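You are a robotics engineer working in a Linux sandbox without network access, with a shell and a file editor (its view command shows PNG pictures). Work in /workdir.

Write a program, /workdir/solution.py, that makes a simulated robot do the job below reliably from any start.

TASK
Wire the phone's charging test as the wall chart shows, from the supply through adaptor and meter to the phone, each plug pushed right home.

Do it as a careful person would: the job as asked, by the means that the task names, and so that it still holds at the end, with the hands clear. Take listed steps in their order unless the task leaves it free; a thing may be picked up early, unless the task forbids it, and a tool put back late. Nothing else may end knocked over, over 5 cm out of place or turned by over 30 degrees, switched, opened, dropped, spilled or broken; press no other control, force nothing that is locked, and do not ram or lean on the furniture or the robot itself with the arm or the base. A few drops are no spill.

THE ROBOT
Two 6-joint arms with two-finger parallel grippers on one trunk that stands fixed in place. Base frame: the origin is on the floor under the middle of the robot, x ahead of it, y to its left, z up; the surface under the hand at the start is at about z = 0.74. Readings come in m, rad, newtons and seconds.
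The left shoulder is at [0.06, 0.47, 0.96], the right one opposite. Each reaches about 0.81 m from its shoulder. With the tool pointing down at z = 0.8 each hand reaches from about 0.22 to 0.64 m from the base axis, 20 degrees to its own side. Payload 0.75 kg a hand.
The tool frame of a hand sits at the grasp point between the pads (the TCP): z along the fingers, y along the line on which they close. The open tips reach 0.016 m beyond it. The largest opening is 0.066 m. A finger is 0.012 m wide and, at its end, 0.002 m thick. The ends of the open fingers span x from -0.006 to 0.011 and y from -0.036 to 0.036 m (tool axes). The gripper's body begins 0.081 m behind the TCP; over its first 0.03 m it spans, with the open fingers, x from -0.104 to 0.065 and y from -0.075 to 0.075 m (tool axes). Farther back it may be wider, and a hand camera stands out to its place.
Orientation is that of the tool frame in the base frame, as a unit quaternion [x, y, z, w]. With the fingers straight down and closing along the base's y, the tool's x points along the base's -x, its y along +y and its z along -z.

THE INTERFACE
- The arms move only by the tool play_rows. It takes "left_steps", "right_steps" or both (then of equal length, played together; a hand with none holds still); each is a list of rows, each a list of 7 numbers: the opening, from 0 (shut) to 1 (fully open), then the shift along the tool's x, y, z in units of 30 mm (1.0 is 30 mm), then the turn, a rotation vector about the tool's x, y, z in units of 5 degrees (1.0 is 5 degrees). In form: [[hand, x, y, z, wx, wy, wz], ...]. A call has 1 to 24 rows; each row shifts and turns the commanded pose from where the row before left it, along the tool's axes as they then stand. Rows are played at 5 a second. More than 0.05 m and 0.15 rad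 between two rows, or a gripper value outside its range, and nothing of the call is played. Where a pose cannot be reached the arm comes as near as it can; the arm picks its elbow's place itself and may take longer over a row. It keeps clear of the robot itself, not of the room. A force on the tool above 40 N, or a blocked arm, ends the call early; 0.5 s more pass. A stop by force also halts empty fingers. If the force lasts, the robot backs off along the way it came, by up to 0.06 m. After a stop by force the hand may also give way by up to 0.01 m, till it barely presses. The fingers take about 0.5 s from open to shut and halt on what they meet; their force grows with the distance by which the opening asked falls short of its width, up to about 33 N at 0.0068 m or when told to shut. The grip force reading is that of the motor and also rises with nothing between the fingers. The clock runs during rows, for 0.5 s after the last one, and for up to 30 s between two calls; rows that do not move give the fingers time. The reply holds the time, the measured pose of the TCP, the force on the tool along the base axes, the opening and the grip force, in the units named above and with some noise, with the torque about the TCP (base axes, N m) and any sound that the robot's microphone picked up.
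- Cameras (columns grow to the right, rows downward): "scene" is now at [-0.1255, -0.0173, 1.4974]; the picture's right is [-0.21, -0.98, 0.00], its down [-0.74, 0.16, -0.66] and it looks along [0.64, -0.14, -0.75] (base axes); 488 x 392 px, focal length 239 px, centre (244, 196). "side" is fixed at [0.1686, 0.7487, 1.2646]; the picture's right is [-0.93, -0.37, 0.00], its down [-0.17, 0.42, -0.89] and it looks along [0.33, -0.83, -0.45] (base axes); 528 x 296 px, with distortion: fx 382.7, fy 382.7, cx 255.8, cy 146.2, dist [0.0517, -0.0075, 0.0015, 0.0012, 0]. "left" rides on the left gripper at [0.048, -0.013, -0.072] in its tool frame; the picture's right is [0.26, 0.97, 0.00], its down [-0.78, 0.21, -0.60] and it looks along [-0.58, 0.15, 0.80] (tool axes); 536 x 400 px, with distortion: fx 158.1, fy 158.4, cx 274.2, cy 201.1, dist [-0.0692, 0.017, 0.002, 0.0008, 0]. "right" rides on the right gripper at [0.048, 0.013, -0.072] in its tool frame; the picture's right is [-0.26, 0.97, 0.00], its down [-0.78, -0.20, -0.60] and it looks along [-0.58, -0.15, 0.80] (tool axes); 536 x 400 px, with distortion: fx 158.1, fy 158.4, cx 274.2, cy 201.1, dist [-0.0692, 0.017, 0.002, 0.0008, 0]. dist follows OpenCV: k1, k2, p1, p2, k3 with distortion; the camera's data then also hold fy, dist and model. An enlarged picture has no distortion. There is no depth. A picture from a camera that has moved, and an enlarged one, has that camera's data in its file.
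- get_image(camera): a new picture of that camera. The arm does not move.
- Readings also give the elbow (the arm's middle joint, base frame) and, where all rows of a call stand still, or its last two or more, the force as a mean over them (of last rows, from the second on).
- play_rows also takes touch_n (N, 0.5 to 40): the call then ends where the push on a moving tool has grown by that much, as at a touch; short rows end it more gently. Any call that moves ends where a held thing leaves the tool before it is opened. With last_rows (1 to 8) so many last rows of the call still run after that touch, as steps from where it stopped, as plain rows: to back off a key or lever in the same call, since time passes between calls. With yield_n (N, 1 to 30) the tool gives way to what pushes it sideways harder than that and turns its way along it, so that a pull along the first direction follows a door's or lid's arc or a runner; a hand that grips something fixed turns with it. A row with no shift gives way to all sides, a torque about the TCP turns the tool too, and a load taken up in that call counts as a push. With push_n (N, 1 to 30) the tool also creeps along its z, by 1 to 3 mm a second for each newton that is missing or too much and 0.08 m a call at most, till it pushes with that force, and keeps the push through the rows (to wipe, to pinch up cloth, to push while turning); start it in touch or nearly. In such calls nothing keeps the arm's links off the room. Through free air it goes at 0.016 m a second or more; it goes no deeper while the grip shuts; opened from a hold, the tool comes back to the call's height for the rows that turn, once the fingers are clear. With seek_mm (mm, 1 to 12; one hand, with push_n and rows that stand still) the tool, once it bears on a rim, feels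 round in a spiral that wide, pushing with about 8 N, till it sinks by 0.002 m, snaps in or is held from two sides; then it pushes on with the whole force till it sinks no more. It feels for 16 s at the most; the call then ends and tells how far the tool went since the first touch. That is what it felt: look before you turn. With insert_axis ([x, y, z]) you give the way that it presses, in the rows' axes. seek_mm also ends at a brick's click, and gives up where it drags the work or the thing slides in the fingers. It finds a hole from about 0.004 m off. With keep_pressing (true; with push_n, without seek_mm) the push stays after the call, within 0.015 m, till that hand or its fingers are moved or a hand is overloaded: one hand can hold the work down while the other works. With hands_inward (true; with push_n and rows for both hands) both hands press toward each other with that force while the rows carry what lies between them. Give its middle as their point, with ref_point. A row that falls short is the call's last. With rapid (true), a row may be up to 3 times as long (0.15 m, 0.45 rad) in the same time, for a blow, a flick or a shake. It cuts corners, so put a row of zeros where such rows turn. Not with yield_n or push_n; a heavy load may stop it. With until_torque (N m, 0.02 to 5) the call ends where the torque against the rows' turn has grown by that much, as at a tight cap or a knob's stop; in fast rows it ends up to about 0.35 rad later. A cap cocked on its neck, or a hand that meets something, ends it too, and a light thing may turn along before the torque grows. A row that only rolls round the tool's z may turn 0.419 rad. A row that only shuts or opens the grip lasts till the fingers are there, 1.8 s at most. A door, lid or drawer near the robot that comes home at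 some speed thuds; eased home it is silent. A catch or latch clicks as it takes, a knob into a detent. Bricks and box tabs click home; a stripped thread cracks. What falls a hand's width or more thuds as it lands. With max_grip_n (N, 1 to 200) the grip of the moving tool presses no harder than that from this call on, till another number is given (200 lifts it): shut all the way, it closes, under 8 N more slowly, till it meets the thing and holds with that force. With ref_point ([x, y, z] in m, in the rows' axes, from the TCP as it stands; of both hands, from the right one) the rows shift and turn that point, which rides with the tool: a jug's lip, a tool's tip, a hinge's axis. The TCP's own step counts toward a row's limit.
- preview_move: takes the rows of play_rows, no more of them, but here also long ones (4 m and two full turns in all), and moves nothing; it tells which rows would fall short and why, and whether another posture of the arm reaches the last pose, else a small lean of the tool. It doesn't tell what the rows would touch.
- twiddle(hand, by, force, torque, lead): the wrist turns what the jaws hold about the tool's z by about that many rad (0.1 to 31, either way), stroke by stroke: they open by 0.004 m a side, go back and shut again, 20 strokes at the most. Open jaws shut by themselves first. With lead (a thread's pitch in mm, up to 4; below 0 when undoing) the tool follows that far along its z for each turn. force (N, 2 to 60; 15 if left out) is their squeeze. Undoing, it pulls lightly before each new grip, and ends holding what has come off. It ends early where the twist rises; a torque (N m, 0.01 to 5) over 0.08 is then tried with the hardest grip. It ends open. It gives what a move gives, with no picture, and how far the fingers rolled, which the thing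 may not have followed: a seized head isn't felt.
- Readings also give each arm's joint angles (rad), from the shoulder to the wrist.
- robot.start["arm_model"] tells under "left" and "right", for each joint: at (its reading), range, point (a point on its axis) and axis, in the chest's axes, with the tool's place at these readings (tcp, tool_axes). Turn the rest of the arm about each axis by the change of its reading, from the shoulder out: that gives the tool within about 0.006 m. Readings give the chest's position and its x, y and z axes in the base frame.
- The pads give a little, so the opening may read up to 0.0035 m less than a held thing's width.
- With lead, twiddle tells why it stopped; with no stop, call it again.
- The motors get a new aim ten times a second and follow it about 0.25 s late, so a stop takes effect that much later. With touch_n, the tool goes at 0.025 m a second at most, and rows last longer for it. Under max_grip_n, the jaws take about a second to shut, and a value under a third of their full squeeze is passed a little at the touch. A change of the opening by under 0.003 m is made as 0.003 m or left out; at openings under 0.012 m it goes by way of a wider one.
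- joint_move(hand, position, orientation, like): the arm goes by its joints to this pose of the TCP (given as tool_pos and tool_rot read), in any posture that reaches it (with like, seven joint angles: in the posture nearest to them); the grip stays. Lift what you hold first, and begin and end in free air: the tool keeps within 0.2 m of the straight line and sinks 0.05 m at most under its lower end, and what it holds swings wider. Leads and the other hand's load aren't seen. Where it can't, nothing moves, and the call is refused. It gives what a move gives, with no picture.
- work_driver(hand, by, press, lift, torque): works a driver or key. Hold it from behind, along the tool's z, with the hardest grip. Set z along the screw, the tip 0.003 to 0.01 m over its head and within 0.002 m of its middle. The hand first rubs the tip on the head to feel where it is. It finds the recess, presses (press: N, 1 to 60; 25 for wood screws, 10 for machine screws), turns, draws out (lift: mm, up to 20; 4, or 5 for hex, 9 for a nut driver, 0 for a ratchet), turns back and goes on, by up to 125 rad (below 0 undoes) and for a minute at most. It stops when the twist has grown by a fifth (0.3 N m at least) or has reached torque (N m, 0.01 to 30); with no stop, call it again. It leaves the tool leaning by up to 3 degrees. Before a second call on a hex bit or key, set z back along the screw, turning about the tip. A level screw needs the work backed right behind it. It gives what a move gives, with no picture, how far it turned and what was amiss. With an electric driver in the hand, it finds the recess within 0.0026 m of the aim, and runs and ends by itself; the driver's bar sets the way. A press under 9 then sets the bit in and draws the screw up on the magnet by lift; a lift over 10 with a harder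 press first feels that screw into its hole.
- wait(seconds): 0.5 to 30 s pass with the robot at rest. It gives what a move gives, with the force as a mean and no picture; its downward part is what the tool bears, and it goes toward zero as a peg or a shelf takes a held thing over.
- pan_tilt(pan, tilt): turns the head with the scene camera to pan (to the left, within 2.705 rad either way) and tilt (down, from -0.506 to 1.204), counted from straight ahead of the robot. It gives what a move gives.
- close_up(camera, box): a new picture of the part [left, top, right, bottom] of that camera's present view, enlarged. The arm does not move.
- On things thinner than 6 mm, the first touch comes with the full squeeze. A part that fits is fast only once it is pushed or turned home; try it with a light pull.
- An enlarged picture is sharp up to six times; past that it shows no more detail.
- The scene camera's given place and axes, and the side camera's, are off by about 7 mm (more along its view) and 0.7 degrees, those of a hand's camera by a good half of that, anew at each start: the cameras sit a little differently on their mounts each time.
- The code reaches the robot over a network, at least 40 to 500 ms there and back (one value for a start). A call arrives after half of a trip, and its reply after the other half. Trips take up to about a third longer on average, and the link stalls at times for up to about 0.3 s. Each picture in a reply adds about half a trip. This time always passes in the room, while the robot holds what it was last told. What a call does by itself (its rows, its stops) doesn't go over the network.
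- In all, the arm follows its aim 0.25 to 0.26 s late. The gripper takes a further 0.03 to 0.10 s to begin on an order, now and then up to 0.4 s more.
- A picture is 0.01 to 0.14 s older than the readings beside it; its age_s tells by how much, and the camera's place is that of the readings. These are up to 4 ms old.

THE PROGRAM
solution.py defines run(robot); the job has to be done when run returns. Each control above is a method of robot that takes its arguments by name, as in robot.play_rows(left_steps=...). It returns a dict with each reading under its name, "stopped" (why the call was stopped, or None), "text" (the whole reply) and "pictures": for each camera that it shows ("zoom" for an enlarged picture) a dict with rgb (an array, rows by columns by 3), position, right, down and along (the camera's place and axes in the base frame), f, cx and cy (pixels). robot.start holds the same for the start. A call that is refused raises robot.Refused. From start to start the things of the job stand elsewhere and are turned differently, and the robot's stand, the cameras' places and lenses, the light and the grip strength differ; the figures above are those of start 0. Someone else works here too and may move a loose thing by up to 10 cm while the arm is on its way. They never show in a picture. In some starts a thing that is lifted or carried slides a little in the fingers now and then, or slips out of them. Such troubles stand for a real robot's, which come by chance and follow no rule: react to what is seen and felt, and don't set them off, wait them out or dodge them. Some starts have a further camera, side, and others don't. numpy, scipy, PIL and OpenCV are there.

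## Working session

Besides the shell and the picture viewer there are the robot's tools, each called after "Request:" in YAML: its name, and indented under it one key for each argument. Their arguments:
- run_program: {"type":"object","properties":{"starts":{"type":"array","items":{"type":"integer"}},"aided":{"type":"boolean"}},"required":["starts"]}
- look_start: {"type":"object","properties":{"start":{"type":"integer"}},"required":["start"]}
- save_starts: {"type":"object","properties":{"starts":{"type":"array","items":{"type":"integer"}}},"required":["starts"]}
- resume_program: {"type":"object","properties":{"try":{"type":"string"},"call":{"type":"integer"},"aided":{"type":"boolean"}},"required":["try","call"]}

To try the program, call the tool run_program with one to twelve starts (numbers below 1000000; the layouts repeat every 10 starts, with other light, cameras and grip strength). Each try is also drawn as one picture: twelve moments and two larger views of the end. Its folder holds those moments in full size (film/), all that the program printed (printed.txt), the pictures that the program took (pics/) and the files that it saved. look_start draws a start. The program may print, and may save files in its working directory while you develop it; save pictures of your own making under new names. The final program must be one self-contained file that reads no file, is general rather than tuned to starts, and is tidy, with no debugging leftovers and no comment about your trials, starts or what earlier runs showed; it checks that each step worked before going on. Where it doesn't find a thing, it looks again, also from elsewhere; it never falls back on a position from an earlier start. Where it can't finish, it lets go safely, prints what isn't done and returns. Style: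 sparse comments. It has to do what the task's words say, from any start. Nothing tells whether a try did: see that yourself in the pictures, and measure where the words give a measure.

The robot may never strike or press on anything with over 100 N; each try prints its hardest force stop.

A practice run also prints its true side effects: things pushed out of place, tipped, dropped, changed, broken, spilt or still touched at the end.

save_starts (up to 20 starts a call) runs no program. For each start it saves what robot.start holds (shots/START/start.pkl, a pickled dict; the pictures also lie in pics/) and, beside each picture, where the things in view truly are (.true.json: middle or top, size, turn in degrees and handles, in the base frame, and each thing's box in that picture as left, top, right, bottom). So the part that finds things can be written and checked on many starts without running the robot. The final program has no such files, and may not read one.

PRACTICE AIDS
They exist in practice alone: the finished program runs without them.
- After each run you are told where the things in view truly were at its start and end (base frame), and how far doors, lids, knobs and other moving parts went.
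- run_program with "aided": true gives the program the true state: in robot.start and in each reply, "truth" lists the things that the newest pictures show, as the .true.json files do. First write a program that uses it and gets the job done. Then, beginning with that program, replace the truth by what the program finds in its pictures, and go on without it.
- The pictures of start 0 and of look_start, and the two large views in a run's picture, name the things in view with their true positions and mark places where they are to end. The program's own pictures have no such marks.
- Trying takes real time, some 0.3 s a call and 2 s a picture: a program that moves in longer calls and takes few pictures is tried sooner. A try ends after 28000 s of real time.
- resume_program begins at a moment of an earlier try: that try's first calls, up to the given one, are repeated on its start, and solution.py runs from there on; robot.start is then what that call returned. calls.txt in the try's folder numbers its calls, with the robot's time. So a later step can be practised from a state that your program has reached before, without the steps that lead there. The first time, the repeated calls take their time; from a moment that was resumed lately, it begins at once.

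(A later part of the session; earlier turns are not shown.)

```bash
cd /workdir; cat dev/p1_geom.py dev/p2_fit.py dev/p3_model.py
```

```text
"""Wires the charging test: supply -> adaptor -> meter -> phone."""
import copy
import re
from collections import namedtuple
from functools import partial
from itertools import product

import cv2
import numpy as np
from scipy.linalg import block_diag
from scipy.spatial import ConvexHull
from scipy.spatial.transform import Rotation

MM = 0.001
DEG = np.pi / 180
X, Y, Z = np.eye(3)


# ---------------------------------------------------------------- poses

def rot(vector):
    return Rotation.from_rotvec(vector).as_matrix()


def rotvec(matrix):
    return Rotation.from_matrix(matrix[:3, :3]).as_rotvec()


def pose(place=(0, 0, 0), axes=np.eye(3)):
    T = np.eye(4)
    T[:3, :3], T[:3, 3] = axes, place
    return T


def inv(T):
    return pose(-T[:3, :3].T @ T[:3, 3], T[:3, :3].T)


def carry(T, points):
    return np.asarray(points) @ T[:3, :3].T + T[:3, 3]


def nudge(step):
    return pose(step[:3], rot(step[3:]))


def rolled(angle):
    return pose(axes=rot(angle * X))


def step_of(T):
    return np.r_[T[:3, 3], rotvec(T)]


def unit(v):
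    return v / np.maximum(np.linalg.norm(v, axis=-1, keepdims=True), 1e-12)


def plane(xs, ys, z):
    return np.stack(np.meshgrid(xs, ys, [z], indexing="ij"), -1)[:, :, 0]


def spread(mm, deg, frame=np.eye(4)):
    """Square root of the covariance of a pose that may shift along and turn about the axes of frame."""
    R, p = frame[:3, :3], frame[:3, 3]
    adjoint = np.block([[R, np.cross(p, R.T).T], [np.zeros((3, 3)), R]])
    return adjoint * np.r_[np.ones(3) * mm * MM, np.ones(3) * deg * DEG]


# ---------------------------------------------------------------- pictures

def tone(rgb):
    return np.log(np.asarray(rgb, np.float32) + 12)


class View:
    def __init__(self, picture):
        self.rgb = np.ascontiguousarray(picture["rgb"])
        self.size = np.array(self.rgb.shape[1::-1])
        self.f = np.array([picture["f"], picture.get("fy", picture["f"])])
        self.centre = np.array([picture["cx"], picture["cy"]]) - 0.5
        self.dist = np.array(picture.get("dist", np.zeros(5)), float)
        axes = np.array([picture[k] for k in ("right", "down", "along")]).T
        self.pose = pose(picture["position"], Rotation.from_matrix(axes).as_matrix())
        self.tone = tone(cv2.GaussianBlur(self.rgb.astype(np.float32), (0, 0), 0.7))
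        self.hidden, self.likeness = np.zeros(self.rgb.shape[:2], np.uint8), None

    def pixels(self, points):
        """Points in the camera's frame -> pixels."""
        points = np.asarray(points)
        xy = np.clip(points[..., :2] / np.maximum(points[..., 2:], 1e-3), -8, 8)
        if self.dist.any():
            k1, k2, p1, p2, k3 = self.dist
            x, y = xy[..., 0], xy[..., 1]
            r2 = x * x + y * y
            k = 1 + r2 * (k1 + r2 * (k2 + r2 * k3))
            xy = np.stack([x * k + 2 * p1 * x * y + p2 * (r2 + 2 * x * x),
                           y * k + p1 * (r2 + 2 * y * y) + 2 * p2 * x * y], -1)
        return xy * self.f + self.centre

    def sees(self, uv, margin=3):
        inside = np.all((uv >= margin) & (uv <= self.size - 1 - margin), axis=-1)
        at = np.clip(np.round(uv).astype(int), 0, self.size - 1)
        return inside & (self.hidden[at[..., 1], at[..., 0]] == 0)

    def hide(self, points, margin):
        """Marks what lies behind a convex body, given by its corners in the camera's frame."""
        hull = cv2.convexHull(np.round(self.pixels(points)).astype(np.int32))
        cv2.fillConvexPoly(self.hidden, hull, 1)
        cv2.polylines(self.hidden, [hull], True, 1, max(1, int(2 * margin * self.f[0])))


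def sample(image, uv):
    flat = np.asarray(uv, np.float32).reshape(-1, 2)
    rows = -(-len(flat) // 1024)
    grid = np.resize(flat, (rows, 1024, 2))
    out = cv2.remap(image, grid, None, cv2.INTER_LINEAR, borderMode=cv2.BORDER_REPLICATE)
    return out.reshape(rows * 1024, -1)[:len(flat)].reshape(np.shape(uv)[:-1] + image.shape[2:])


# ---------------------------------------------------------------- fitting outlines to pictures

COARSE = (12, 8, 5, 3, 2, 1.5)


class Edges:
    """Points on outlines. Going across one (along `across`) the tone changes by `first`,
    and `width` farther on by `second`; with neither given, any change will do."""

    FIELDS = ("at", "along", "across", "width", "first", "second", "tag")

    def __init__(self, *values):
        self.__dict__.update(zip(self.FIELDS, values))

    def __add__(self, other):
        return Edges(*(np.concatenate([getattr(self, k), getattr(other, k)]) for k in self.FIELDS))

    def __getitem__(self, keep):
        return Edges(*(getattr(self, k)[keep] for k in self.FIELDS))

    def __len__(self):
        return len(self.at)

    def moved(self, T):
        R = T[:3, :3].T
        return Edges(carry(T, self.at), self.along @ R, self.across @ R, self.width, self.first, self.second, self.tag)


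def edges(at, along, across, colours=None, width=0.0, tag=""):
    n = len(at)
    steps = np.zeros((2, 3))
    if colours:
        steps[:len(colours) - 1] = np.diff(tone(colours), axis=0)
    return Edges(at, *(np.broadcast_to(v, (n, 3)) for v in (along, across)), np.full(n, width),
                 np.tile(steps[0], (n, 1)), np.tile(steps[1], (n, 1)), np.full(n, tag, "U12"))


def line(a, b, across, colours=None, width=0.0, tag="", gap=2 * MM):
    a, b = np.array(a, float), np.array(b, float)
    n = max(3, int(np.linalg.norm(b - a) / gap))
    return edges(a + np.outer((np.arange(n) + 0.5) / n, b - a), unit(b - a), across, colours, width, tag)


def circle(centre, radius, colours, width=0.0, tag="", n=28):
    angle = (np.arange(n) + 0.5) * 2 * np.pi / n
    out = np.outer(np.cos(angle), Y) + np.outer(np.sin(angle), Z)
    return edges(centre + radius * out, np.cross(X, out), out, colours, width, tag)


def frame_of(centre, wide, high, colours, width=0.0, tag="", corner=0.6 * MM, gap=2 * MM):
    sides = []
    for out, reach, run, half in ((Y, wide, Z, high), (-Y, wide, Z, high), (Z, high, Y, wide), (-Z, high, Y, wide)):
        middle, end = centre + out * reach / 2, run * (half / 2 - corner)
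        sides.append(line(middle - end, middle + end, out, colours, width, tag, gap))
    return sum(sides[1:], sides[0])


def lay(view, shape):
    """Pixel, picture normal and half band width of each edge point (camera frame)."""
    uv = view.pixels(shape.at)
    run = unit(view.pixels(shape.at + 1e-4 * shape.along) - uv)
    normal = np.stack([run[:, 1], -run[:, 0]], 1)
    scale = np.sum((view.pixels(shape.at + 1e-4 * shape.across) - uv) * normal, 1) / 1e-4
    return uv, normal * np.where(scale < 0, -1, 1)[:, None], np.abs(scale) * shape.width / 2


def likeness(shape, first, second, half):
    """Filter response and its quality (0 to 1) for the tone changes found at the two borders of each edge."""
    banded, blur = shape.second.any(-1)[:, None], np.exp(-half ** 2 / 1.2)[:, None]
    a = (shape.first + blur * shape.second)[:, None]
    b = (banded * (shape.second + blur * shape.first))[:, None]
    expected = np.sqrt(np.sum(a * a + b * b, -1))
    found = np.sqrt(np.sum(first * first, -1) + banded * np.sum(second * second, -1))
    response = np.where(expected > 0, np.sum(a * first + b * second, -1) / np.maximum(expected, 1e-6), found)
    cosine = np.clip(response / np.maximum(found, 1e-6), 0, 1)
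    return response, np.tanh(np.maximum(response, 0) / (0.08 + 0.18 * expected)) * cosine ** 4


def measure(view, shape, reach):
    """Finds each edge point along its normal, within about `reach` pixels."""
    uv, normal, half = lay(view, shape)
    span = int(np.ceil(2.5 * reach)) + 2
    offsets = np.arange(-span, span + 1.0)
    run = np.stack([-normal[:, 1], normal[:, 0]], 1)

    def change(shift):
        at = uv[:, None] + (offsets + shift[:, None])[..., None] * normal[:, None]
        return sum(k * sample(view.tone, at + d * normal[:, None] + s * run[:, None])
                   for d, k in ((-2, -1), (-1, -1), (1, 1), (2, 1)) for s in (-1.3, 0, 1.3)) / 6

    response, quality = likeness(shape, change(-half), change(half), half)
    front = shape.tag == "front"
    if front.any():
        # A plug's front has the plug's even tone on its inner side, which lettering and rims beyond it have not.
        near, far = (sample(view.tone, uv[front, None] + (offsets[:, None] - d) * normal[front, None]) for d in (2.5, 7))
        quality[front] *= np.exp(-np.sum((near - far) ** 2, -1) / 0.3)
    before, here, after = response[:, :-2], response[:, 1:-1], response[:, 2:]
    where = offsets[1:-1] + 0.5 * (before - after) / np.minimum(before - 2 * here + after, -1e-6)
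    peak = (here > before) & (here >= after)
    merit = peak * quality[:, 1:-1] * np.sqrt(np.maximum(here, 0)) * np.exp(-0.5 * np.minimum((where / reach) ** 2, 50))
    best = np.arange(len(uv)), merit.argmax(1)
    found = uv + np.clip(where[best], -span, span)[:, None] * normal
    return found, normal, quality[:, 1:-1][best] * peak[best] * view.sees(found)


class Fit:
    """Pose of a thing in the camera's frame, with the support that it has in the pictures.
    The columns of `doubt` are the ways in which pose and (from the seventh row on) size may be off."""

    def __init__(self, views, thing, start, doubt, reaches=(8, 5, 3, 2, 1.5), seed=None):
        def placed(state, part):
            step = doubt @ state
            return carry(start @ nudge(step[:6]), part.at + thing.stretch(part, step[6:]))

        def misses(state):
            return np.concatenate([np.sum((view.pixels(placed(state, part)) - uv) * normal, 1)
                                   for view, part, uv, normal, _ in found])

        state = np.zeros(doubt.shape[1]) if seed is None else np.array(seed, float)
        for reach in reaches:
            T = start @ nudge((doubt @ state)[:6])
            whole, found = thing.edges(T), []
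            for view in views:
                part = whole[view.sees(view.pixels(placed(state, whole)))]
                if len(part):
                    seen = part.moved(T)
                    seen.at = placed(state, part)
                    found.append((view, part, *measure(view, seen, reach)))
            if not found:
                break
            quality = np.concatenate([f[4] for f in found])
            for _ in range(4):
                miss = misses(state)
                slope = np.stack([misses(state + d) - miss for d in 0.01 * np.eye(len(state))], 1) / 0.01
                weight = quality / (1 + (miss / (0.6 * reach)) ** 2) ** 2 / max(1.0, 0.5 * reach) ** 2
                information = slope.T @ (weight[:, None] * slope) + np.eye(len(state))
                state = state - np.linalg.solve(information, slope.T @ (weight * miss) + state)
        step = doubt @ state
        self.state, self.pose, self.size = state, start @ nudge(step[:6]), step[6:]
        self.drawn = [(f[0], placed(state, f[1])) for f in found]  #dbg
        self.tags = np.concatenate([f[1].tag for f in found]) if found else np.zeros(0, "U12")
        self.agreement = quality * np.exp(-0.5 * (misses(state) / 1.2) ** 2) if found else np.zeros(0)
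        self.score, self.merit = self.agreement.sum() - 0.5 * state @ state, np.sum(self.agreement - 0.4)

    def support(self, tag=None):
        """Mean agreement of the points in view, and how many these are."""
        agreement = self.agreement if tag is None else self.agreement[self.tags == tag]
        return agreement.sum() / max(len(agreement), 1), len(agreement)


def search(views, thing, start, doubt, tries=3, reaches=(6, 4, 3, 2, 1.5)):
    """Fit from the picture shifts at which the shape matches best."""
    view = views[0]
    whole = thing.edges(start)
    part = whole[np.all(np.abs(view.pixels(carry(start, whole.at)) - view.size / 2) < 0.6 * view.size, axis=1)]
    if len(part) < 6:
        return Fit(views, thing, start, doubt, reaches)
    part = part[np.linspace(0, len(part) - 1, min(len(part), 160)).astype(int)]
    uv, normal, half = lay(view, part.moved(start))
    middle = part.at.mean(0)
    slope = np.stack([view.pixels(carry(start @ nudge(0.01 * d[:6]), middle)) for d in doubt.T], 1)
    slope = (slope - view.pixels(carry(start, middle))[:, None]) / 0.01
    scatter = slope @ slope.T + np.eye(2)
    limit = np.minimum(2.6 * np.sqrt(np.diag(scatter)), 150)
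    pitch = max(2.0, limit.max() / 25)
    grid = np.stack(np.meshgrid(*(np.arange(-(k // pitch), k // pitch + 1) * pitch for k in limit)), -1)
    shifts = grid.reshape(-1, 2)
    soft = cv2.GaussianBlur(view.tone, (0, 0), 0.6 * pitch)
    at = uv[:, None] + shifts

    def change(shift):
        return (sample(soft, at + ((shift + pitch)[:, None] * normal)[:, None])
                - sample(soft, at + ((shift - pitch)[:, None] * normal)[:, None]))

    score = np.sum(likeness(part, change(-half), change(half), half / pitch)[1] * view.sees(at), 0)
    score = score * np.exp(-0.02 * np.sum(shifts @ np.linalg.inv(scatter) * shifts, 1))
    score = score.reshape(grid.shape[:2]).astype(np.float32)
    peaks = np.flatnonzero(score >= cv2.dilate(score, np.ones((5, 5), np.uint8)))
    peaks = peaks[np.argsort(-score.ravel()[peaks])[:tries]]
    fits = [Fit(views, thing, start, doubt, reaches, slope.T @ np.linalg.solve(scatter, shifts[k])) for k in peaks]
    return max(fits, key=lambda fit: fit.score)


# ---------------------------------------------------------------- what the things look like

MAT, RIM, HOLE = (215, 135, 50), (155, 145, 140), (52, 33, 14)
BLUE, YELLOW, WHITE = (42, 64, 112), (158, 120, 9), (192, 182, 172)
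RED, BLACK, GREY = (165, 32, 18), (36, 25, 18), (100, 100, 85)
TABLE, SOCKET_HEIGHT = 0.74, 42.4 * MM


def silhouette(low, high, radius, eye, colours, tag="case", gap=4 * MM, ways=(0, 1, 2)):
    """Outline of a box with rounded edges as seen from eye."""
    low, high = np.array(low, float), np.array(high, float)
    lines = []
    for k in ways:
        i, j = (k + 1) % 3, (k + 2) % 3
        for si, sj in ((1, 1), (1, -1), (-1, 1), (-1, -1)):
            core = np.array([high[n] - radius if s > 0 else low[n] + radius for n, s in ((i, si), (j, sj))])
            to_eye = eye[[i, j]] - core
            turn = np.arccos(min(radius / np.linalg.norm(to_eye), 1))
            for angle in np.arctan2(to_eye[1], to_eye[0]) + np.array([turn, -turn]):
                out = np.zeros(3)
                out[[i, j]] = np.cos(angle), np.sin(angle)
                if out[i] * si >= 0 and out[j] * sj >= 0:
                    a, b = np.zeros((2, 3))
                    a[[i, j]] = b[[i, j]] = core + radius * out[[i, j]]
                    a[k], b[k] = low[k] + radius, high[k] - radius
                    lines.append(line(a, b, out, colours, tag=tag, gap=gap))
    return sum(lines, edges(np.zeros((0, 3)), X, Y))


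def slot(centre, wide, high, face, tag):
    return frame_of(centre, wide, high, (HOLE, RIM, face), 0.6 * MM, tag, gap=0.8 * MM)


def jack(centre, radius, ring, face, tag, inner=2.75 * MM):
    return (circle(centre, inner, (HOLE, RIM, ring), 0.6 * MM, tag, 16)
            + circle(centre, radius, (ring, RIM, face) if face is BLUE else (ring, face), 0.6 * MM * (face is BLUE), tag))


class Solid:
    """A convex body that hides what lies behind it."""

    def __init__(self, corners):
        self.corners = np.asarray(corners)
        self.planes = np.unique(np.round(ConvexHull(self.corners).equations, 6), axis=0)

    def hides(self, points, eye, margin=0.4 * MM):
        here = points @ self.planes[:, :3].T + self.planes[:, 3] - margin
        there = self.planes[:, :3] @ eye + self.planes[:, 3] - margin
        cut = here / np.where(np.abs(here - there) > 1e-9, here - there, 1e-9)
        enter = np.where(here > 0, np.where(there > 0, 2, cut), 0).max(1)
        return enter < np.where((here <= 0) & (there > 0), cut, 1).min(1)


class Tube(Solid):
    """A bar along x. Each end is (x, width, height, corner radius) in mm."""

    def __init__(self, back, front, flats=3):
        quarter = np.r_[np.zeros(flats), np.linspace(0, np.pi / 2, 7), np.full(flats, np.pi / 2)]
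        reach_z = np.minimum((np.arange(len(quarter)) + 0.5) / (flats + 0.5), 1)
        reach_y = reach_z[::-1]

        def around(y, z):
            return np.stack([np.zeros(4 * len(y)), np.r_[y, -y[::-1], -y, y[::-1]], np.r_[z, z[::-1], -z, -z[::-1]]], 1)

        self.out = around(np.cos(quarter), np.sin(quarter))
        self.back, self.front = (MM * (x * X + around(reach_y * (w / 2 - r), reach_z * (h / 2 - r)) + r * self.out)
                                 for x, w, h, r in (back, front))
        self.run = np.cross(X, self.out)
        self.normal = unit(np.cross(self.run, self.front - self.back))
        self.corners = np.vstack([self.back, self.front])
        sides = np.c_[self.normal, -np.sum(self.normal * self.back, 1)]
        self.planes = np.vstack([sides, [-1, 0, 0, back[0] * MM], [1, 0, 0, -front[0] * MM]])
        self.spaced = np.linalg.norm(self.back - np.roll(self.back, 1, 0), axis=1) > 1e-5

    def outline(self, eye, colours, tag, ends=(True, True), count=16):
        facing = np.sum(self.normal * (eye - self.back), 1)
        parts = []
        for i in np.flatnonzero(facing * np.roll(facing, 1) < 0):
            share = facing[i] / (facing[i] - facing[i - 1])
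            a, b, out = (v[i] + share * (v[i - 1] - v[i]) for v in (self.back, self.front, self.normal))
            parts.append(edges(a + np.outer(np.linspace(0.06, 0.94, count), b - a), unit(b - a), out, colours, tag=tag))
        for ring, way, wanted in ((self.back, -X, ends[0]), (self.front, X, ends[1])):
            open_end = way @ (eye - ring[0]) > 0
            across = self.normal if open_end else np.tile(way, (len(ring), 1))
            rim = self.spaced & wanted & ((facing > 0) != open_end)
            crease = self.spaced & wanted & open_end & (facing > 0)
            parts.append(edges(ring[rim], self.run[rim], across[rim], colours, tag=tag))
            parts.append(edges(ring[crease], self.run[crease], across[crease], tag="crease"))
        return sum(parts[1:], parts[0])


def mean_over(zone):
    return zone / zone.sum()


class Thing:
    size_doubt = np.zeros((0, 0))

    def stretch(self, part, size):
        return 0


class Box(Thing):
    """A device. Its frame stands on the table under the middle of its front, x pointing into it."""

    def __init__(self, name, size, radius, colour, foot, sockets, marks=()):
        self.name, self.radius, self.colour, self.foot, self.plugs = name, radius * MM, colour, foot, {}
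        self.low, self.high = MM * np.array([0, -size[1] / 2, 1]), MM * np.array([size[0], size[1] / 2, size[2]])
        self.sockets = {label: np.array([0, y * MM, SOCKET_HEIGHT]) for label, (y, _) in sockets.items()}
        marks = [draw(self.sockets[label], colour, label) for label, (_, draw) in sockets.items()] + list(marks)
        self.marks = sum(marks[1:], marks[0])

    def edges(self, T):
        eye = inv(T)[:3, 3]
        case = silhouette(self.low, self.high, self.radius, eye, (self.colour, MAT), gap=3 * MM)
        low, high = case.at[:, 2] < 5 * MM, case.at[:, 2] > self.high[2] - self.radius
        foot, top = case[low], case[high]
        whole = (case[~low & ~high] + edges(foot.at, foot.along, foot.across, (self.colour, self.foot), tag="foot")
                 + edges(top.at, top.along, top.across, tag="top") + self.marks)
        for label, plug in self.plugs.items():
            whole = whole[~plug.body.hides(whole.at - self.sockets[label], eye - self.sockets[label], MM)]
        return whole


class Phone(Thing):
    """The phone on its stand, in a frame like a Box's."""

    name, FRAME, GLASS, MIRRORING = "phone", (80, 80, 105), (38, 38, 38), ((55, 45, 45), (115, 115, 112))

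    def __init__(self):
        self.low, self.high = MM * np.array([0, -48, 0]), MM * np.array([160, 48, 50])
        self.sockets, self.plugs = {"IN": SOCKET_HEIGHT * Z}, {}
        self.width, self.length, self.stand = 73.5 * MM, 158 * MM, 59.5 * MM

    def edges(self, T):
        eye = inv(T)[:3, 3]
        upright = pose((0.5 * MM + self.length / 2) * X, np.array([Z, Y, -X]).T)
        plan = self.width / MM, self.length / MM, 9.0
        slab, slab_eye = Tube((38.2, *plan), (46.0, *plan), 6), carry(inv(upright), eye)
        case = slab.outline(slab_eye, None, "case", count=4)
        case = case[case.tag == "case"].moved(upright)
        block = (14.9 * MM, -self.stand / 2, 0.3 * MM), (0.12, self.stand / 2, 0.036), 1.2 * MM, eye
        stand = (silhouette(*block, ((29, 25, 25), (56, 35, 17)), "stand", 1.5 * MM, ways=(1,))
                 + silhouette(*block, ((32, 27, 26), (85, 55, 25)), "stand", 1.5 * MM, ways=(2,)))
        stand = stand[(stand.at[:, 0] < 0.019) & ~slab.hides(carry(inv(upright), stand.at), slab_eye, 2 * MM)]
        ends = MM * np.array([[0.8, -24, 46.4], [0.8, 24, 46.4]])
        glass = (line(*ends, X, (self.FRAME, RIM, self.GLASS), 0.6 * MM, "glass")
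                 + line(*ends, X, self.MIRRORING, tag="glass", gap=1.3 * MM))
        return (case[np.abs(case.at[:, 0] - 0.073) > 0.033] + stand + glass
                + narrow_slot(self.sockets["IN"], self.FRAME, "IN"))


def wide_slot(centre, face, tag):
    return slot(centre, 13.8 * MM, 6.25 * MM, face, tag)


def narrow_slot(centre, face, tag):
    return slot(centre, 10.15 * MM, 4.2 * MM, face, tag)


def make_devices():
    def jack_of(ring, radius):
        return lambda centre, face, tag: jack(centre, radius * MM, ring, face, tag)

    knobs = [circle(MM * np.array([0, y, 78.4]), 11.27 * MM, (BLACK, WHITE), tag="knob") for y in (-28, 28)]
    volts = frame_of(122.2 * MM * Z, 103.4 * MM, 45.2 * MM, (BLACK, WHITE), 0, "display", 2 * MM, 4 * MM)
    reading = frame_of(70.3 * MM * Z, 68.2 * MM, 20.8 * MM, (GREY, BLACK, YELLOW), MM, "display", 2 * MM)
    return [Box("supply", (200, 126.2, 155), 4.3, WHITE, (60, 34, 12),
                {"-": (25, jack_of(BLACK, 8.13)), "+": (-25, jack_of(RED, 8.13))}, knobs + [volts]),
            Box("adaptor", (89.2, 159, 76.8), 4.6, BLUE, (90, 52, 18),
                {"-": (51.8, jack_of(BLACK, 8.63)), "+": (5, jack_of(RED, 8.63)), "OUT": (-49.8, wide_slot)}),
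            Box("meter", (68.4, 114.2, 95.9), 4.85, YELLOW, (60, 34, 12),
                {"IN": (29.7, narrow_slot), "OUT": (-29.7, wide_slot)}, [reading]),
            Phone()]


class Plug(Thing):
    """Its frame lies in the middle of the body's front, x along the pin."""

    spacing, stray, tilt_doubt, least_match, least_support = 15, 0.05, (7, 6), 0.6, 0.6
    grip_heights = [5 * MM]

    def __init__(self, kind, width, height, length, pin, play, most_roll, sunk=0):
        self.play, self.most_roll, self.sunk = np.array(play) * MM, most_roll * DEG, sunk * MM
        self.kind, self.width, self.height, self.length = kind, width * MM, height * MM, length * MM
        self.pin = pin[0] * MM
        self.body = Tube((-length, width, height, 2.7), (0, width, height, 2.7))
        self.sleeve = Tube((-length - 9.5, 4.6, 4.6, 2.3), (-length, 6.8, 6.8, 3.4))
        self.cord = Tube((-length - 35, 16, 16, 8), (-length - 9, 4, 4, 2))
        self.metal = Tube((0, *pin[1:]), pin)
        self.screen = None

    def __str__(self):
        return self.kind + " plug"

    def edges(self, T):
        eye = inv(T)[:3, 3]
        body = self.body.outline(eye, None, "body", count=20)
        sleeve = self.sleeve.outline(eye, None, "sleeve", (False, False), 10)
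        whole = (body[~self.sleeve.hides(body.at, eye) & ~self.cord.hides(body.at, eye)]
                 + sleeve[~self.body.hides(sleeve.at, eye)])
        if self.screen:
            # In the hand, only the front's edge tells how the plug is pitched, so it counts twice.
            whole.tag[whole.at[:, 0] == 0] = "front"
            whole = whole + whole[whole.tag == "front"]
            whole = whole[~self.screen(carry(T, whole.at))]
        return whole

    def match(self, x, y, own, bare):
        """Weighs its colour round the body's middle: about 1 over a plug with its cord behind it, far less elsewhere."""
        ahead, y = np.abs(x) - self.length / 2, np.abs(y)
        outside = np.maximum(ahead, y - self.width / 2)
        around = (outside > 5 * MM) & (outside < 10 * MM) & ((x > -self.length / 2) | (y > 7 * MM))
        tail = (np.abs(ahead - 22 * MM) < 7 * MM) & (y < 9 * MM)
        return own(mean_over(outside < 0) - mean_over(around)) + np.clip(own(-2 * np.sign(x) * mean_over(tail)), -0.15, 0.15)


class Cord(Thing):
    """A piece of a lead's cord, in a frame like a plug's. Its bend is fitted; its height has to be felt."""

    width, height, length = 3.6 * MM, 3.6 * MM, 22 * MM
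    spacing, stray, tilt_doubt, least_match, least_support = 7, 0.025, (0.1, 1), 0.25, 0.6
    most_roll, grip_heights, size_doubt = 0, MM * np.arange(0, -15, -3), np.array([[1.5 * MM]])
    body = Tube((-22, 3.6, 3.6, 1.8), (0, 3.6, 3.6, 1.8))

    def __str__(self):
        return "cord"

    def edges(self, T):
        return self.body.outline(inv(T)[:3, 3], None, "body", (False, False), 40)

    def stretch(self, part, size):
        return np.outer((2 * part.at[:, 0] / self.length + 1) ** 2 * size[0], Y)

    def match(self, x, y, own, bare):
        """The share of its colour along the middle, where the mat is bare to both sides."""
        along, y = np.abs(x) < 0.55 * self.length, np.abs(y)
        sides = bare(mean_over(along & (y > 4 * MM) & (y < 14 * MM)))
        thin = mean_over(along & (y < 1.4 * MM)) - 3 * mean_over(along & (y > 3.8 * MM) & (y < 5.5 * MM))
        return own(thin) * np.clip(10 * sides - 8.5, 0, 1)


class Blot(Thing):
    """A plug's outline in a picture that is bright where it has the plug's colour."""

    def __init__(self, plug):
        self.plug, self.stretch = plug, plug.stretch

    def edges(self, T):
        whole, eye = self.plug.edges(T), inv(T)[:3, 3]
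        backed = self.plug.body.hides(2 * whole.at - eye, eye)
        whole = whole[np.isin(whole.tag, ("body", "front")) | ((whole.tag == "sleeve") & ~backed)]
        whole.first[:] = -1
        return whole


TEST = Plug("test", 11, 11, 28, (16, 4, 4, 2), (0.8, 0.8), 6, 1)
WIDE = Plug("wide", 17, 9, 24, (9, 12, 4.5, 0.3), (1.5, 1.0), 25)
NARROW = Plug("narrow", 12.7, 8.2, 23, (7, 8.6, 2.8, 0.3), (1.4, 0.9), 25)
CORD = Cord()
GRIP_POINT = pose(-11 * MM * X)
HALF_TURN = pose(axes=rot(np.pi * Z))


class Fingers(Thing):
    """The finger tips in the tool's frame."""

    TIP = np.array([[8.7, 0, 16.9], [8.7, 1.8, 16.9], [-1.2, 0, 16.5], [-1.2, 1.8, 16.5]])
    ROOT = np.array([[15.9, 3.6, -20], [15.9, 18.5, -20], [-14.1, 3.6, -20], [-14.1, 18.5, -20]])
    KNUCKLE = np.array([[x, y, z] for x, y, z in ((17, 8, -24), (19, 30, -22), (20, 40, -30), (22, 42, -55), (22, 6, -55),
                                                  (-22, 6, -55), (-22, 42, -55), (-18, 40, -28))])

    def __init__(self, opening):
        def both(points):
            return [(MM * points + opening / 2 * Y) * (1, side, 1) for side in (1, -1)]

        self.corners = both(np.vstack([self.TIP, self.ROOT]))
        self.bodies = both(np.vstack([self.TIP, self.TIP + 1.6 * (self.ROOT - self.TIP)])) + both(self.KNUCKLE)

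    def edges(self, T):
        eye, parts, colours = inv(T)[:3, 3], [], ((50, 35, 28), MAT)
        for side, (back_in, back_out, front_in, _, _, root_out, root_in, _) in zip((1, -1), self.corners):
            parts.append(line(back_out, (back_out + 3 * root_out) / 4, side * Y, colours, gap=MM))
            parts.append(line(back_in, back_out, Z, colours, gap=0.5 * MM))
            if side * (eye[1] - back_in[1]) < 6 * MM:
                parts += [line(back_in, front_in, Z, colours, gap=MM), line(front_in, root_in, -X, colours, gap=MM)]
        return sum(parts[1:], parts[0])
```

```bash
cd /workdir; cat dev/p4_arm.py dev/p5_see.py
```

```text
# ---------------------------------------------------------------- the arms

class Setback(Exception):
    """A step has not worked."""


class Link:
    """Passes calls on to the robot and notes the sounds of plugs that snap in or pop out."""

    def __init__(self, robot):
        self.robot, self.start, self.snapped, self.popped = robot, robot.start, False, False

    def __getattr__(self, name):
        def call(**arguments):
            try:
                reply = getattr(self.robot, name)(**arguments)
            except self.robot.Refused as refusal:
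                raise Setback("%s is refused: %s" % (name, refusal))
            for sound in re.findall("snap|pop", " ".join(re.findall("heard.*", reply["text"]))):
                self.snapped, self.popped = sound == "snap", self.popped or sound == "pop"
            return reply
        return call


def tool_axes(pitch, yaw=0.0):
    """Fingers down, then leaning forward by pitch and turned by yaw."""
    return rot(yaw * Z) @ rot(-pitch * Y) @ np.diag([-1.0, 1.0, -1.0])


def shifted(T, shift):
    return pose(T[:3, 3] + shift, T[:3, :3])


class Arm:
    """Moves in joint space and allows for the sag and the friction of each joint."""

    JOINTS = [0, 1, 3, 4, 5, 6]
    FRICTION = np.array([3.2, 15.5, 8, 3, 4, 4]) / 1000
    STIFFNESS = np.array([80, 240, 280, 45, 70, 30.0])
    FULL = 0.066

    def __init__(self, robot, side):
        self.robot, self.side, self.sign = robot, side, 1 if side == "left" else -1
        model, chest = robot.start["arm_model"][side], np.array(robot.start["chest position"])
        self.zero, self.limits = np.array(model["at"])[self.JOINTS], np.array(model["range"])[self.JOINTS]
        self.points, self.axes = np.array(model["point"])[self.JOINTS] + chest, unit(np.array(model["axis"])[self.JOINTS])
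        self.tool = pose(model["tcp"] + chest, Rotation.from_matrix(np.array(model["tool_axes"]).T).as_matrix())
        self.sag = np.array([0, -16, -5, 0, 0, 0]) / 1000
        self.q = self.aim = np.array(robot.start[side + "_joint angles"])[self.JOINTS]
        self.command, self.way = self.forward(self.q)[0], np.zeros(6)
        self.opening = self.gap = robot.start[side + "_opening"]
        self.rest = self.solve(pose((0.25, 0.55 * self.sign, 1.1), tool_axes(0)), (-0.4, -0.5, 2, 0, 1.6, -0.4))
        self.force = np.zeros(3)

    def forward(self, q):
        """Tool pose and Jacobian."""
        R, p, points, axes = np.eye(3), np.zeros(3), [], []
        for turn, axis, point in zip(rot(self.axes * (q - self.zero)[:, None]), self.axes, self.points):
            points.append(R @ point + p)
            axes.append(R @ axis)
            R, p = R @ turn, p + R @ (point - turn @ point)
        T = pose(p, R) @ self.tool
        return T, np.vstack([np.cross(axes, T[:3, 3] - points).T, np.transpose(axes)])

    def solve(self, goal, q, strict=True):
        """Joint angles near q for a tool pose; None if it is out of reach."""
        q = np.array(q, float)
        for _ in range(60):
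            T, J = self.forward(q)
            miss = np.r_[goal[:3, 3] - T[:3, 3], rotvec(goal @ inv(T))]
            if np.abs(miss).max() < 2e-6:
                return q
            step = np.linalg.solve(J.T @ J + 1e-6 * np.eye(6), J.T @ miss)
            q = np.clip(q + step * min(1, 0.4 / np.abs(step).max()), *(self.limits + (0.03, -0.03)).T)
        return None if strict and np.abs(miss).max() > 5e-4 else q

    def postures(self, goal):
        """The joint angles for a tool pose with the wrist bent either way."""
        wrist = goal[:3, 3] - 0.2 * goal[:3, 2] - self.points[1]
        if np.linalg.norm(wrist) > 0.602:
            return []
        turn = -self.sign * np.arctan2(wrist[1], wrist[0])
        for seed in ((turn, 0.5, 1.7, 0, 1, 0), (turn, 0.5, 1.7, 0, -0.5, 0), (turn, 0.5, 1.7, 0, 1, 2),
                     (turn, 0.5, 1.7, 0, 1, -2)):
            q = self.solve(goal, seed)
            if q is not None:
                other = q.copy()
                other[[3, 5]] -= np.pi * np.where(q[[3, 5]] > 0, 1, -1)
                other[4] = -q[4]
                return [k for k in (q, self.solve(goal, other)) if k is not None]
        return []

    @property
    def pose(self):
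        return self.forward(self.q)[0]

    def take(self, reply, expected=None):
        """Takes in the readings; False after a stop. The encoders are coarse: within a step, `expected` is believed."""
        q = np.array(reply[self.side + "_joint angles"])[self.JOINTS]
        if reply["stopped"]:
            axes = Rotation.from_quat(reply[self.side + "_tool_rot"]).as_matrix()
            self.command, self.way, expected = pose(reply[self.side + "_tool_pos"], axes), np.zeros(6), None
        self.q = q if expected is None else np.clip(expected, q - 0.0011, q + 0.0011)
        self.aim = self.solve(self.command, self.q, strict=False)
        self.gap, self.force = reply[self.side + "_opening"], np.array(reply[self.side + "_wrist_force"])
        record(self, reply, q, expected)  #dbg
        return not reply["stopped"]

    def jump(self, q):
        """The robot's own joint move, which also makes the commanded pose known again."""
        goal = self.forward(q)[0]
        reply = self.robot.joint_move(hand=self.side, position=goal[:3, 3].tolist(), like=np.insert(q, 2, 0).tolist(),
                                      orientation=Rotation.from_matrix(goal[:3, :3]).as_quat().tolist())
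        self.command, self.way = goal, np.zeros(6)
        if not self.take(reply):
            raise Setback("the %s arm met something" % self.side)

    def play(self, aims, expected=None):
        """Sends joint aims as rows. Returns whether they ran through."""
        poses, last = [], self.aim
        for aim in aims:
            step = step_of(inv(self.forward(last)[0]) @ self.forward(aim)[0])
            count = int(max(np.linalg.norm(step[:3]) / 0.04, np.linalg.norm(step[3:]) / 0.12)) + 1
            poses += [self.forward(last + (aim - last) * (k + 1) / count)[0] for k in range(count)]
            last = aim
        for first in range(0, len(poses), 24):
            rows, command = [], self.command
            for T in poses[first:first + 24]:
                step = step_of(inv(command) @ T)
                rows.append([min(self.opening / self.FULL, 1.0), *(step[:3] / 0.03).tolist(), *(step[3:] / (5 * DEG)).tolist()])
                command = T
            reply = self.robot.play_rows(**{self.side + "_steps": rows})
            self.command = command
            if not self.take(reply, expected):
                return False
        return True

    def follow(self, postures, pace=0.025):
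        """Goes through the postures, `pace` m a row, and eases into the last."""
        aims, q, way = [], self.q, self.way
        for number, goal in enumerate(postures, 1):
            change = goal - q
            way = np.where(np.abs(change) > 0.0003, np.sign(change), way)
            length = np.linalg.norm(self.forward(goal)[0][:3, 3] - self.forward(q)[0][:3, 3])
            count = int(max(length / pace, np.abs(change).max() / (5 * pace))) + 1
            shares = np.arange(1, count + 1) / count
            if number == len(postures) and length > 3 * MM:
                shares = np.sin(np.pi / 2 * np.arange(1, count + 3) / (count + 2.6)) / np.sin(np.pi / 2 * (count + 2) / (count + 2.6))
            aims += [q + change * share + self.sag + way * self.FRICTION for share in shares]
            q = goal
        if not self.play(aims, q):
            raise Setback("the %s hand met something" % self.side)
        self.way = way
        if np.abs(self.q - q).max() < 0.1:
            self.sag = np.clip(self.aim - self.q - way * self.FRICTION, -0.08, 0.08)

    def posture_for(self, goal, near=None):
        q = self.solve(goal, self.q if near is None else near)
        if q is None:
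            raise Setback("out of the %s hand's reach" % self.side)
        return q

    def line(self, *goals):
        """Postures along straight lines through the goals."""
        postures, T, q = [], self.pose, self.q
        for goal in goals:
            shift, turn = goal[:3, 3] - T[:3, 3], rotvec(goal @ inv(T))
            count = int(np.linalg.norm(shift) / 0.03) + 1
            for share in np.arange(1, count + 1) / count:
                q = self.posture_for(pose(T[:3, 3] + share * shift, rot(share * turn) @ T[:3, :3]), q)
                postures.append(q)
            T = goal
        return postures

    def sweep(self, q, *places):
        """Postures that take the tool by way of these places to posture q, the wrist's joints turning evenly."""
        corners = np.array([self.pose[:3, 3], *places, self.forward(q)[0][:3, 3]])
        along = np.r_[0, np.cumsum(np.linalg.norm(np.diff(corners, axis=0), axis=1) + 1e-6)]
        count = int(max(along[-1] / 0.03, np.abs(q - self.q).max() / 0.15)) + 1
        postures = []
        for share in np.arange(1, count + 1) / count:
            place = [np.interp(share * along[-1], along, column) for column in corners.T]
            posture = self.q + (q - self.q) * share
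            for _ in range(8):
                T, J = self.forward(posture)
                posture[:3] += np.linalg.solve(J[:3, :3].T @ J[:3, :3] + 1e-4 * np.eye(3), J[:3, :3].T @ (place - T[:3, 3]))
            postures.append(posture)
        return postures

    def go(self, *goals, pace=0.02):
        self.follow(self.line(*goals), pace)

    def arrive(self, goal, direction, pace=0.006):
        """Reaches goal with every joint last moving as it does when the tool goes on in this direction."""
        q = self.posture_for(goal)
        rate = np.linalg.solve(self.forward(q)[1], np.r_[direction, 0, 0, 0])
        way = np.sign(rate)
        if np.all(way * (q - self.q) > np.where(way == self.way, 0, 2 * self.FRICTION)):
            self.follow([q], pace)
        else:
            self.follow([q - way * np.maximum(np.abs(rate) * 8 * MM, 1.5 * self.FRICTION), q], pace)

    def pressing(self, goal, force, point, way):
        """The joint aims with which the tool, at goal, presses with a force (base axes) at a point of the tool."""
        q = self.posture_for(goal)
        torques = self.forward(q)[1].T @ np.r_[force, np.cross(goal[:3, :3] @ point, force)]
        return q + self.sag + way * self.FRICTION + torques / self.STIFFNESS

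    def ease_to(self, *aims, rows=3):
        stops = [self.aim, *aims]
        return self.play([a + (b - a) * (k + 1) / rows for a, b in zip(stops, aims) for k in range(rows)])

    def relax(self, way=0):
        """Takes the pressure off, but for what the joints' friction holds against this way of theirs."""
        self.ease_to(self.q + self.sag + 0.7 * way * self.FRICTION)
        self.way = np.zeros(6)

    def settle(self, *goals):
        """Goes down through the goals until something holds the tool up, and takes the pressure off."""
        sag = self.sag
        for goal in goals:
            self.go(goal, pace=0.006)
            note("settle", (self.pose[2, 3] - goal[2, 3]) / MM, self.force)  #dbg
            if self.pose[2, 3] > goal[2, 3] + 1.5 * MM:
                break
        self.sag = sag
        self.relax()

    def grip(self, opening):
        self.opening = opening
        for _ in range(3):
            if self.play([self.aim] * 4, self.q):
                break


# ---------------------------------------------------------------- looking

PAINTS = {"mat": [MAT, (115, 66, 22), (62, 35, 12)], "black": [(45, 44, 40), (30, 25, 20)],
          "red": [(176, 48, 36), (100, 24, 16)], "white": [(215, 215, 215), (135, 130, 125)],
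          "green": [(50, 140, 70), (34, 100, 56), (16, 50, 22)], "blue": [(55, 100, 180), BLUE],
          "yellow": [(220, 185, 30), YELLOW], "bench": [(67, 120, 92)]}
HUES = np.array([[0.2, 0.2, 0.2], [1, -1, 0], [0, 1, -1]], np.float32)


def paint_share(view, *paints):
    """For each pixel, how surely it has one of these colours; the mat sets the white balance."""
    if not view.likeness:
        hues, mat = view.tone @ HUES.T, tone(MAT) @ HUES.T
        on_mat = np.all(np.abs(hues - mat) < (0.6, 0.22, 0.4), -1)
        if on_mat.mean() > 0.03:
            hues = hues + (mat - np.percentile(hues[on_mat], 50, axis=0)).astype(np.float32)
        view.likeness = {name: sum(np.exp(-np.sum((hues - tone(shade) @ HUES.T) ** 2, -1) / 0.1) for shade in shades)
                         for name, shades in PAINTS.items()}
    return sum(view.likeness[paint] for paint in paints) / (sum(view.likeness.values()) + 1e-3) * (view.hidden == 0)


class Camera:
    def __init__(self, robot, name, arm=None):
        self.robot, self.name, self.arm = robot, name, arm
        self.wide = View(robot.start["pictures"][name])
        self.mount = inv(arm.pose) @ self.wide.pose if arm else self.wide.pose

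    @property
    def pose(self):
        return self.arm.pose @ self.mount if self.arm else self.mount

    def zoom(self, point, half):
        """An enlarged view round a point; `half` is the tangent of half its width."""
        size = self.wide.size
        extent = np.minimum(half * self.wide.f[0] * size / size[0], size / 2)
        middle = np.clip(self.wide.pixels(carry(inv(self.pose), point)), extent, size - extent)
        reply = self.robot.close_up(camera=self.name, box=np.r_[middle - extent, middle + extent].tolist())
        view = View(reply["pictures"]["zoom"])
        view.pose = self.pose
        return view

    def hide_fingers(self, view):
        for body in Fingers(self.arm.gap).bodies:
            view.hide(carry(inv(self.mount), body), 0.006)
        return view


class Overview:
    """The table from above, pieced together from pictures."""

    CELL = 1.4 * MM

    def __init__(self, views, middle, reach):
        self.views = views
        self.places = plane(*(m + np.arange(-r, r, self.CELL) for m, r in zip(middle, reach)), middle[2])
        self.pixels = [view.pixels(carry(inv(view.pose), self.places)) for view in views]
        inward = [view.sees(uv, 1) * np.minimum(uv, view.size - uv).min(-1) for view, uv in zip(views, self.pixels)]
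        self.source, self.seen = np.argmax(inward, 0), np.max(inward, 0) > 0

    def paint(self, *paints):
        shares = [sample(paint_share(view, *paints), uv) for view, uv in zip(self.views, self.pixels)]
        return (np.choose(self.source, shares) * self.seen).astype(np.float32)

    def view_at(self, place):
        return self.views[self.source.flat[np.linalg.norm(self.places - place, axis=-1).argmin()]]

    def matches(self, thing, colour):
        """Level poses of the middle of anything that has this shape and colour, the best first."""
        span, yaws = np.arange(-32, 33) * self.CELL, np.arange(-180, 180, 12) * DEG
        own, bare = (partial(cv2.filter2D, self.paint(paint), -1) for paint in (colour, "mat"))
        scores = [thing.match(*np.moveaxis(plane(span, span, 0) @ rot(yaw * Z), -1, 0)[:2], own, bare) for yaw in yaws]
        best, turn = np.max(scores, 0), yaws[np.argmax(scores, 0)]
        peaks = np.argwhere((best >= cv2.dilate(best, np.ones((thing.spacing,) * 2, np.uint8))) & (best > thing.least_match))
        self.scores = sorted([best[tuple(k)] for k in peaks])[::-1]  #dbg
        return [pose(self.places[i, j], rot(turn[i, j] * Z)) for i, j in sorted(peaks, key=lambda k: -best[tuple(k)])]

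    def trace(self, place, colour, count):
        """Points along a cord, 5 mm apart, going backward from place."""
        share, points = cv2.GaussianBlur(self.paint(colour), (0, 0), 1.2), []

        def fitness(turn):
            ahead = carry(place @ pose(axes=rot(turn * Z)), np.outer(np.arange(2, 15) * -MM, X))
            return sample(share, ((ahead - self.places[0, 0]) / self.CELL)[:, 1::-1]).mean() - 0.3 * turn ** 2

        for _ in range(count):
            place = place @ pose(axes=rot(max(np.arange(-24, 25, 3) * DEG, key=fitness) * Z)) @ pose(-5 * MM * X)
            points.append(place[:3, 3])
        return np.array(points)

    def beside(self, plug, place, colour):
        """The area (square mm) of this colour where the fingers would close on a plug."""
        x, y, _ = np.moveaxis(np.abs(carry(inv(place), self.places) + 12.5 * MM * X), -1, 0)
        return self.paint(colour)[(x < 10 * MM) & (y < plug.width / 2 + 10 * MM)].sum() * (self.CELL / MM) ** 2


def either_way(middle, plug):
    return [middle @ turn @ pose(plug.length / 2 * X) for turn in (np.eye(4), HALF_TURN)]


def find_plug(view, colour, plug, guess, doubt, turns):
    """Fits the plug's outline to its colour, then all its edges to the picture, from each of the turns (degrees)."""
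    blot = copy.copy(view)
    blot.tone = np.dstack([cv2.GaussianBlur(paint_share(view, colour), (0, 0), 1.0).astype(np.float32)] * 3)
    fits, doubt = [], block_diag(doubt, plug.size_doubt)
    for turn in turns:
        start = guess @ GRIP_POINT @ pose(axes=rot(np.multiply(turn, DEG))) @ inv(GRIP_POINT)
        rough = search([blot], Blot(plug), start, doubt, 2, (20, 12, 8, 5, 3))
        fits += [Fit([view], plug, rough.pose, doubt, reaches) for reaches in (COARSE, COARSE[2:])]
        best = max(fits, key=lambda fit: fit.merit)
        if best.support()[0] > 0.84:
            break
    return best


def find_device(view, device, guess, doubt, tries=5, reaches=(6, 4, 3, 2, 1.5)):
    return search([view], device, inv(view.pose) @ guess, doubt, tries, reaches)


def apart(a, b):
    return np.linalg.norm(a[:3, 3] - b[:3, 3])


def heading(T):
    return np.arctan2(T[1, 0], T[0, 0])


def levelled(T, height):
    return pose((T[0, 3], T[1, 3], height), rot(heading(T) * Z))
```

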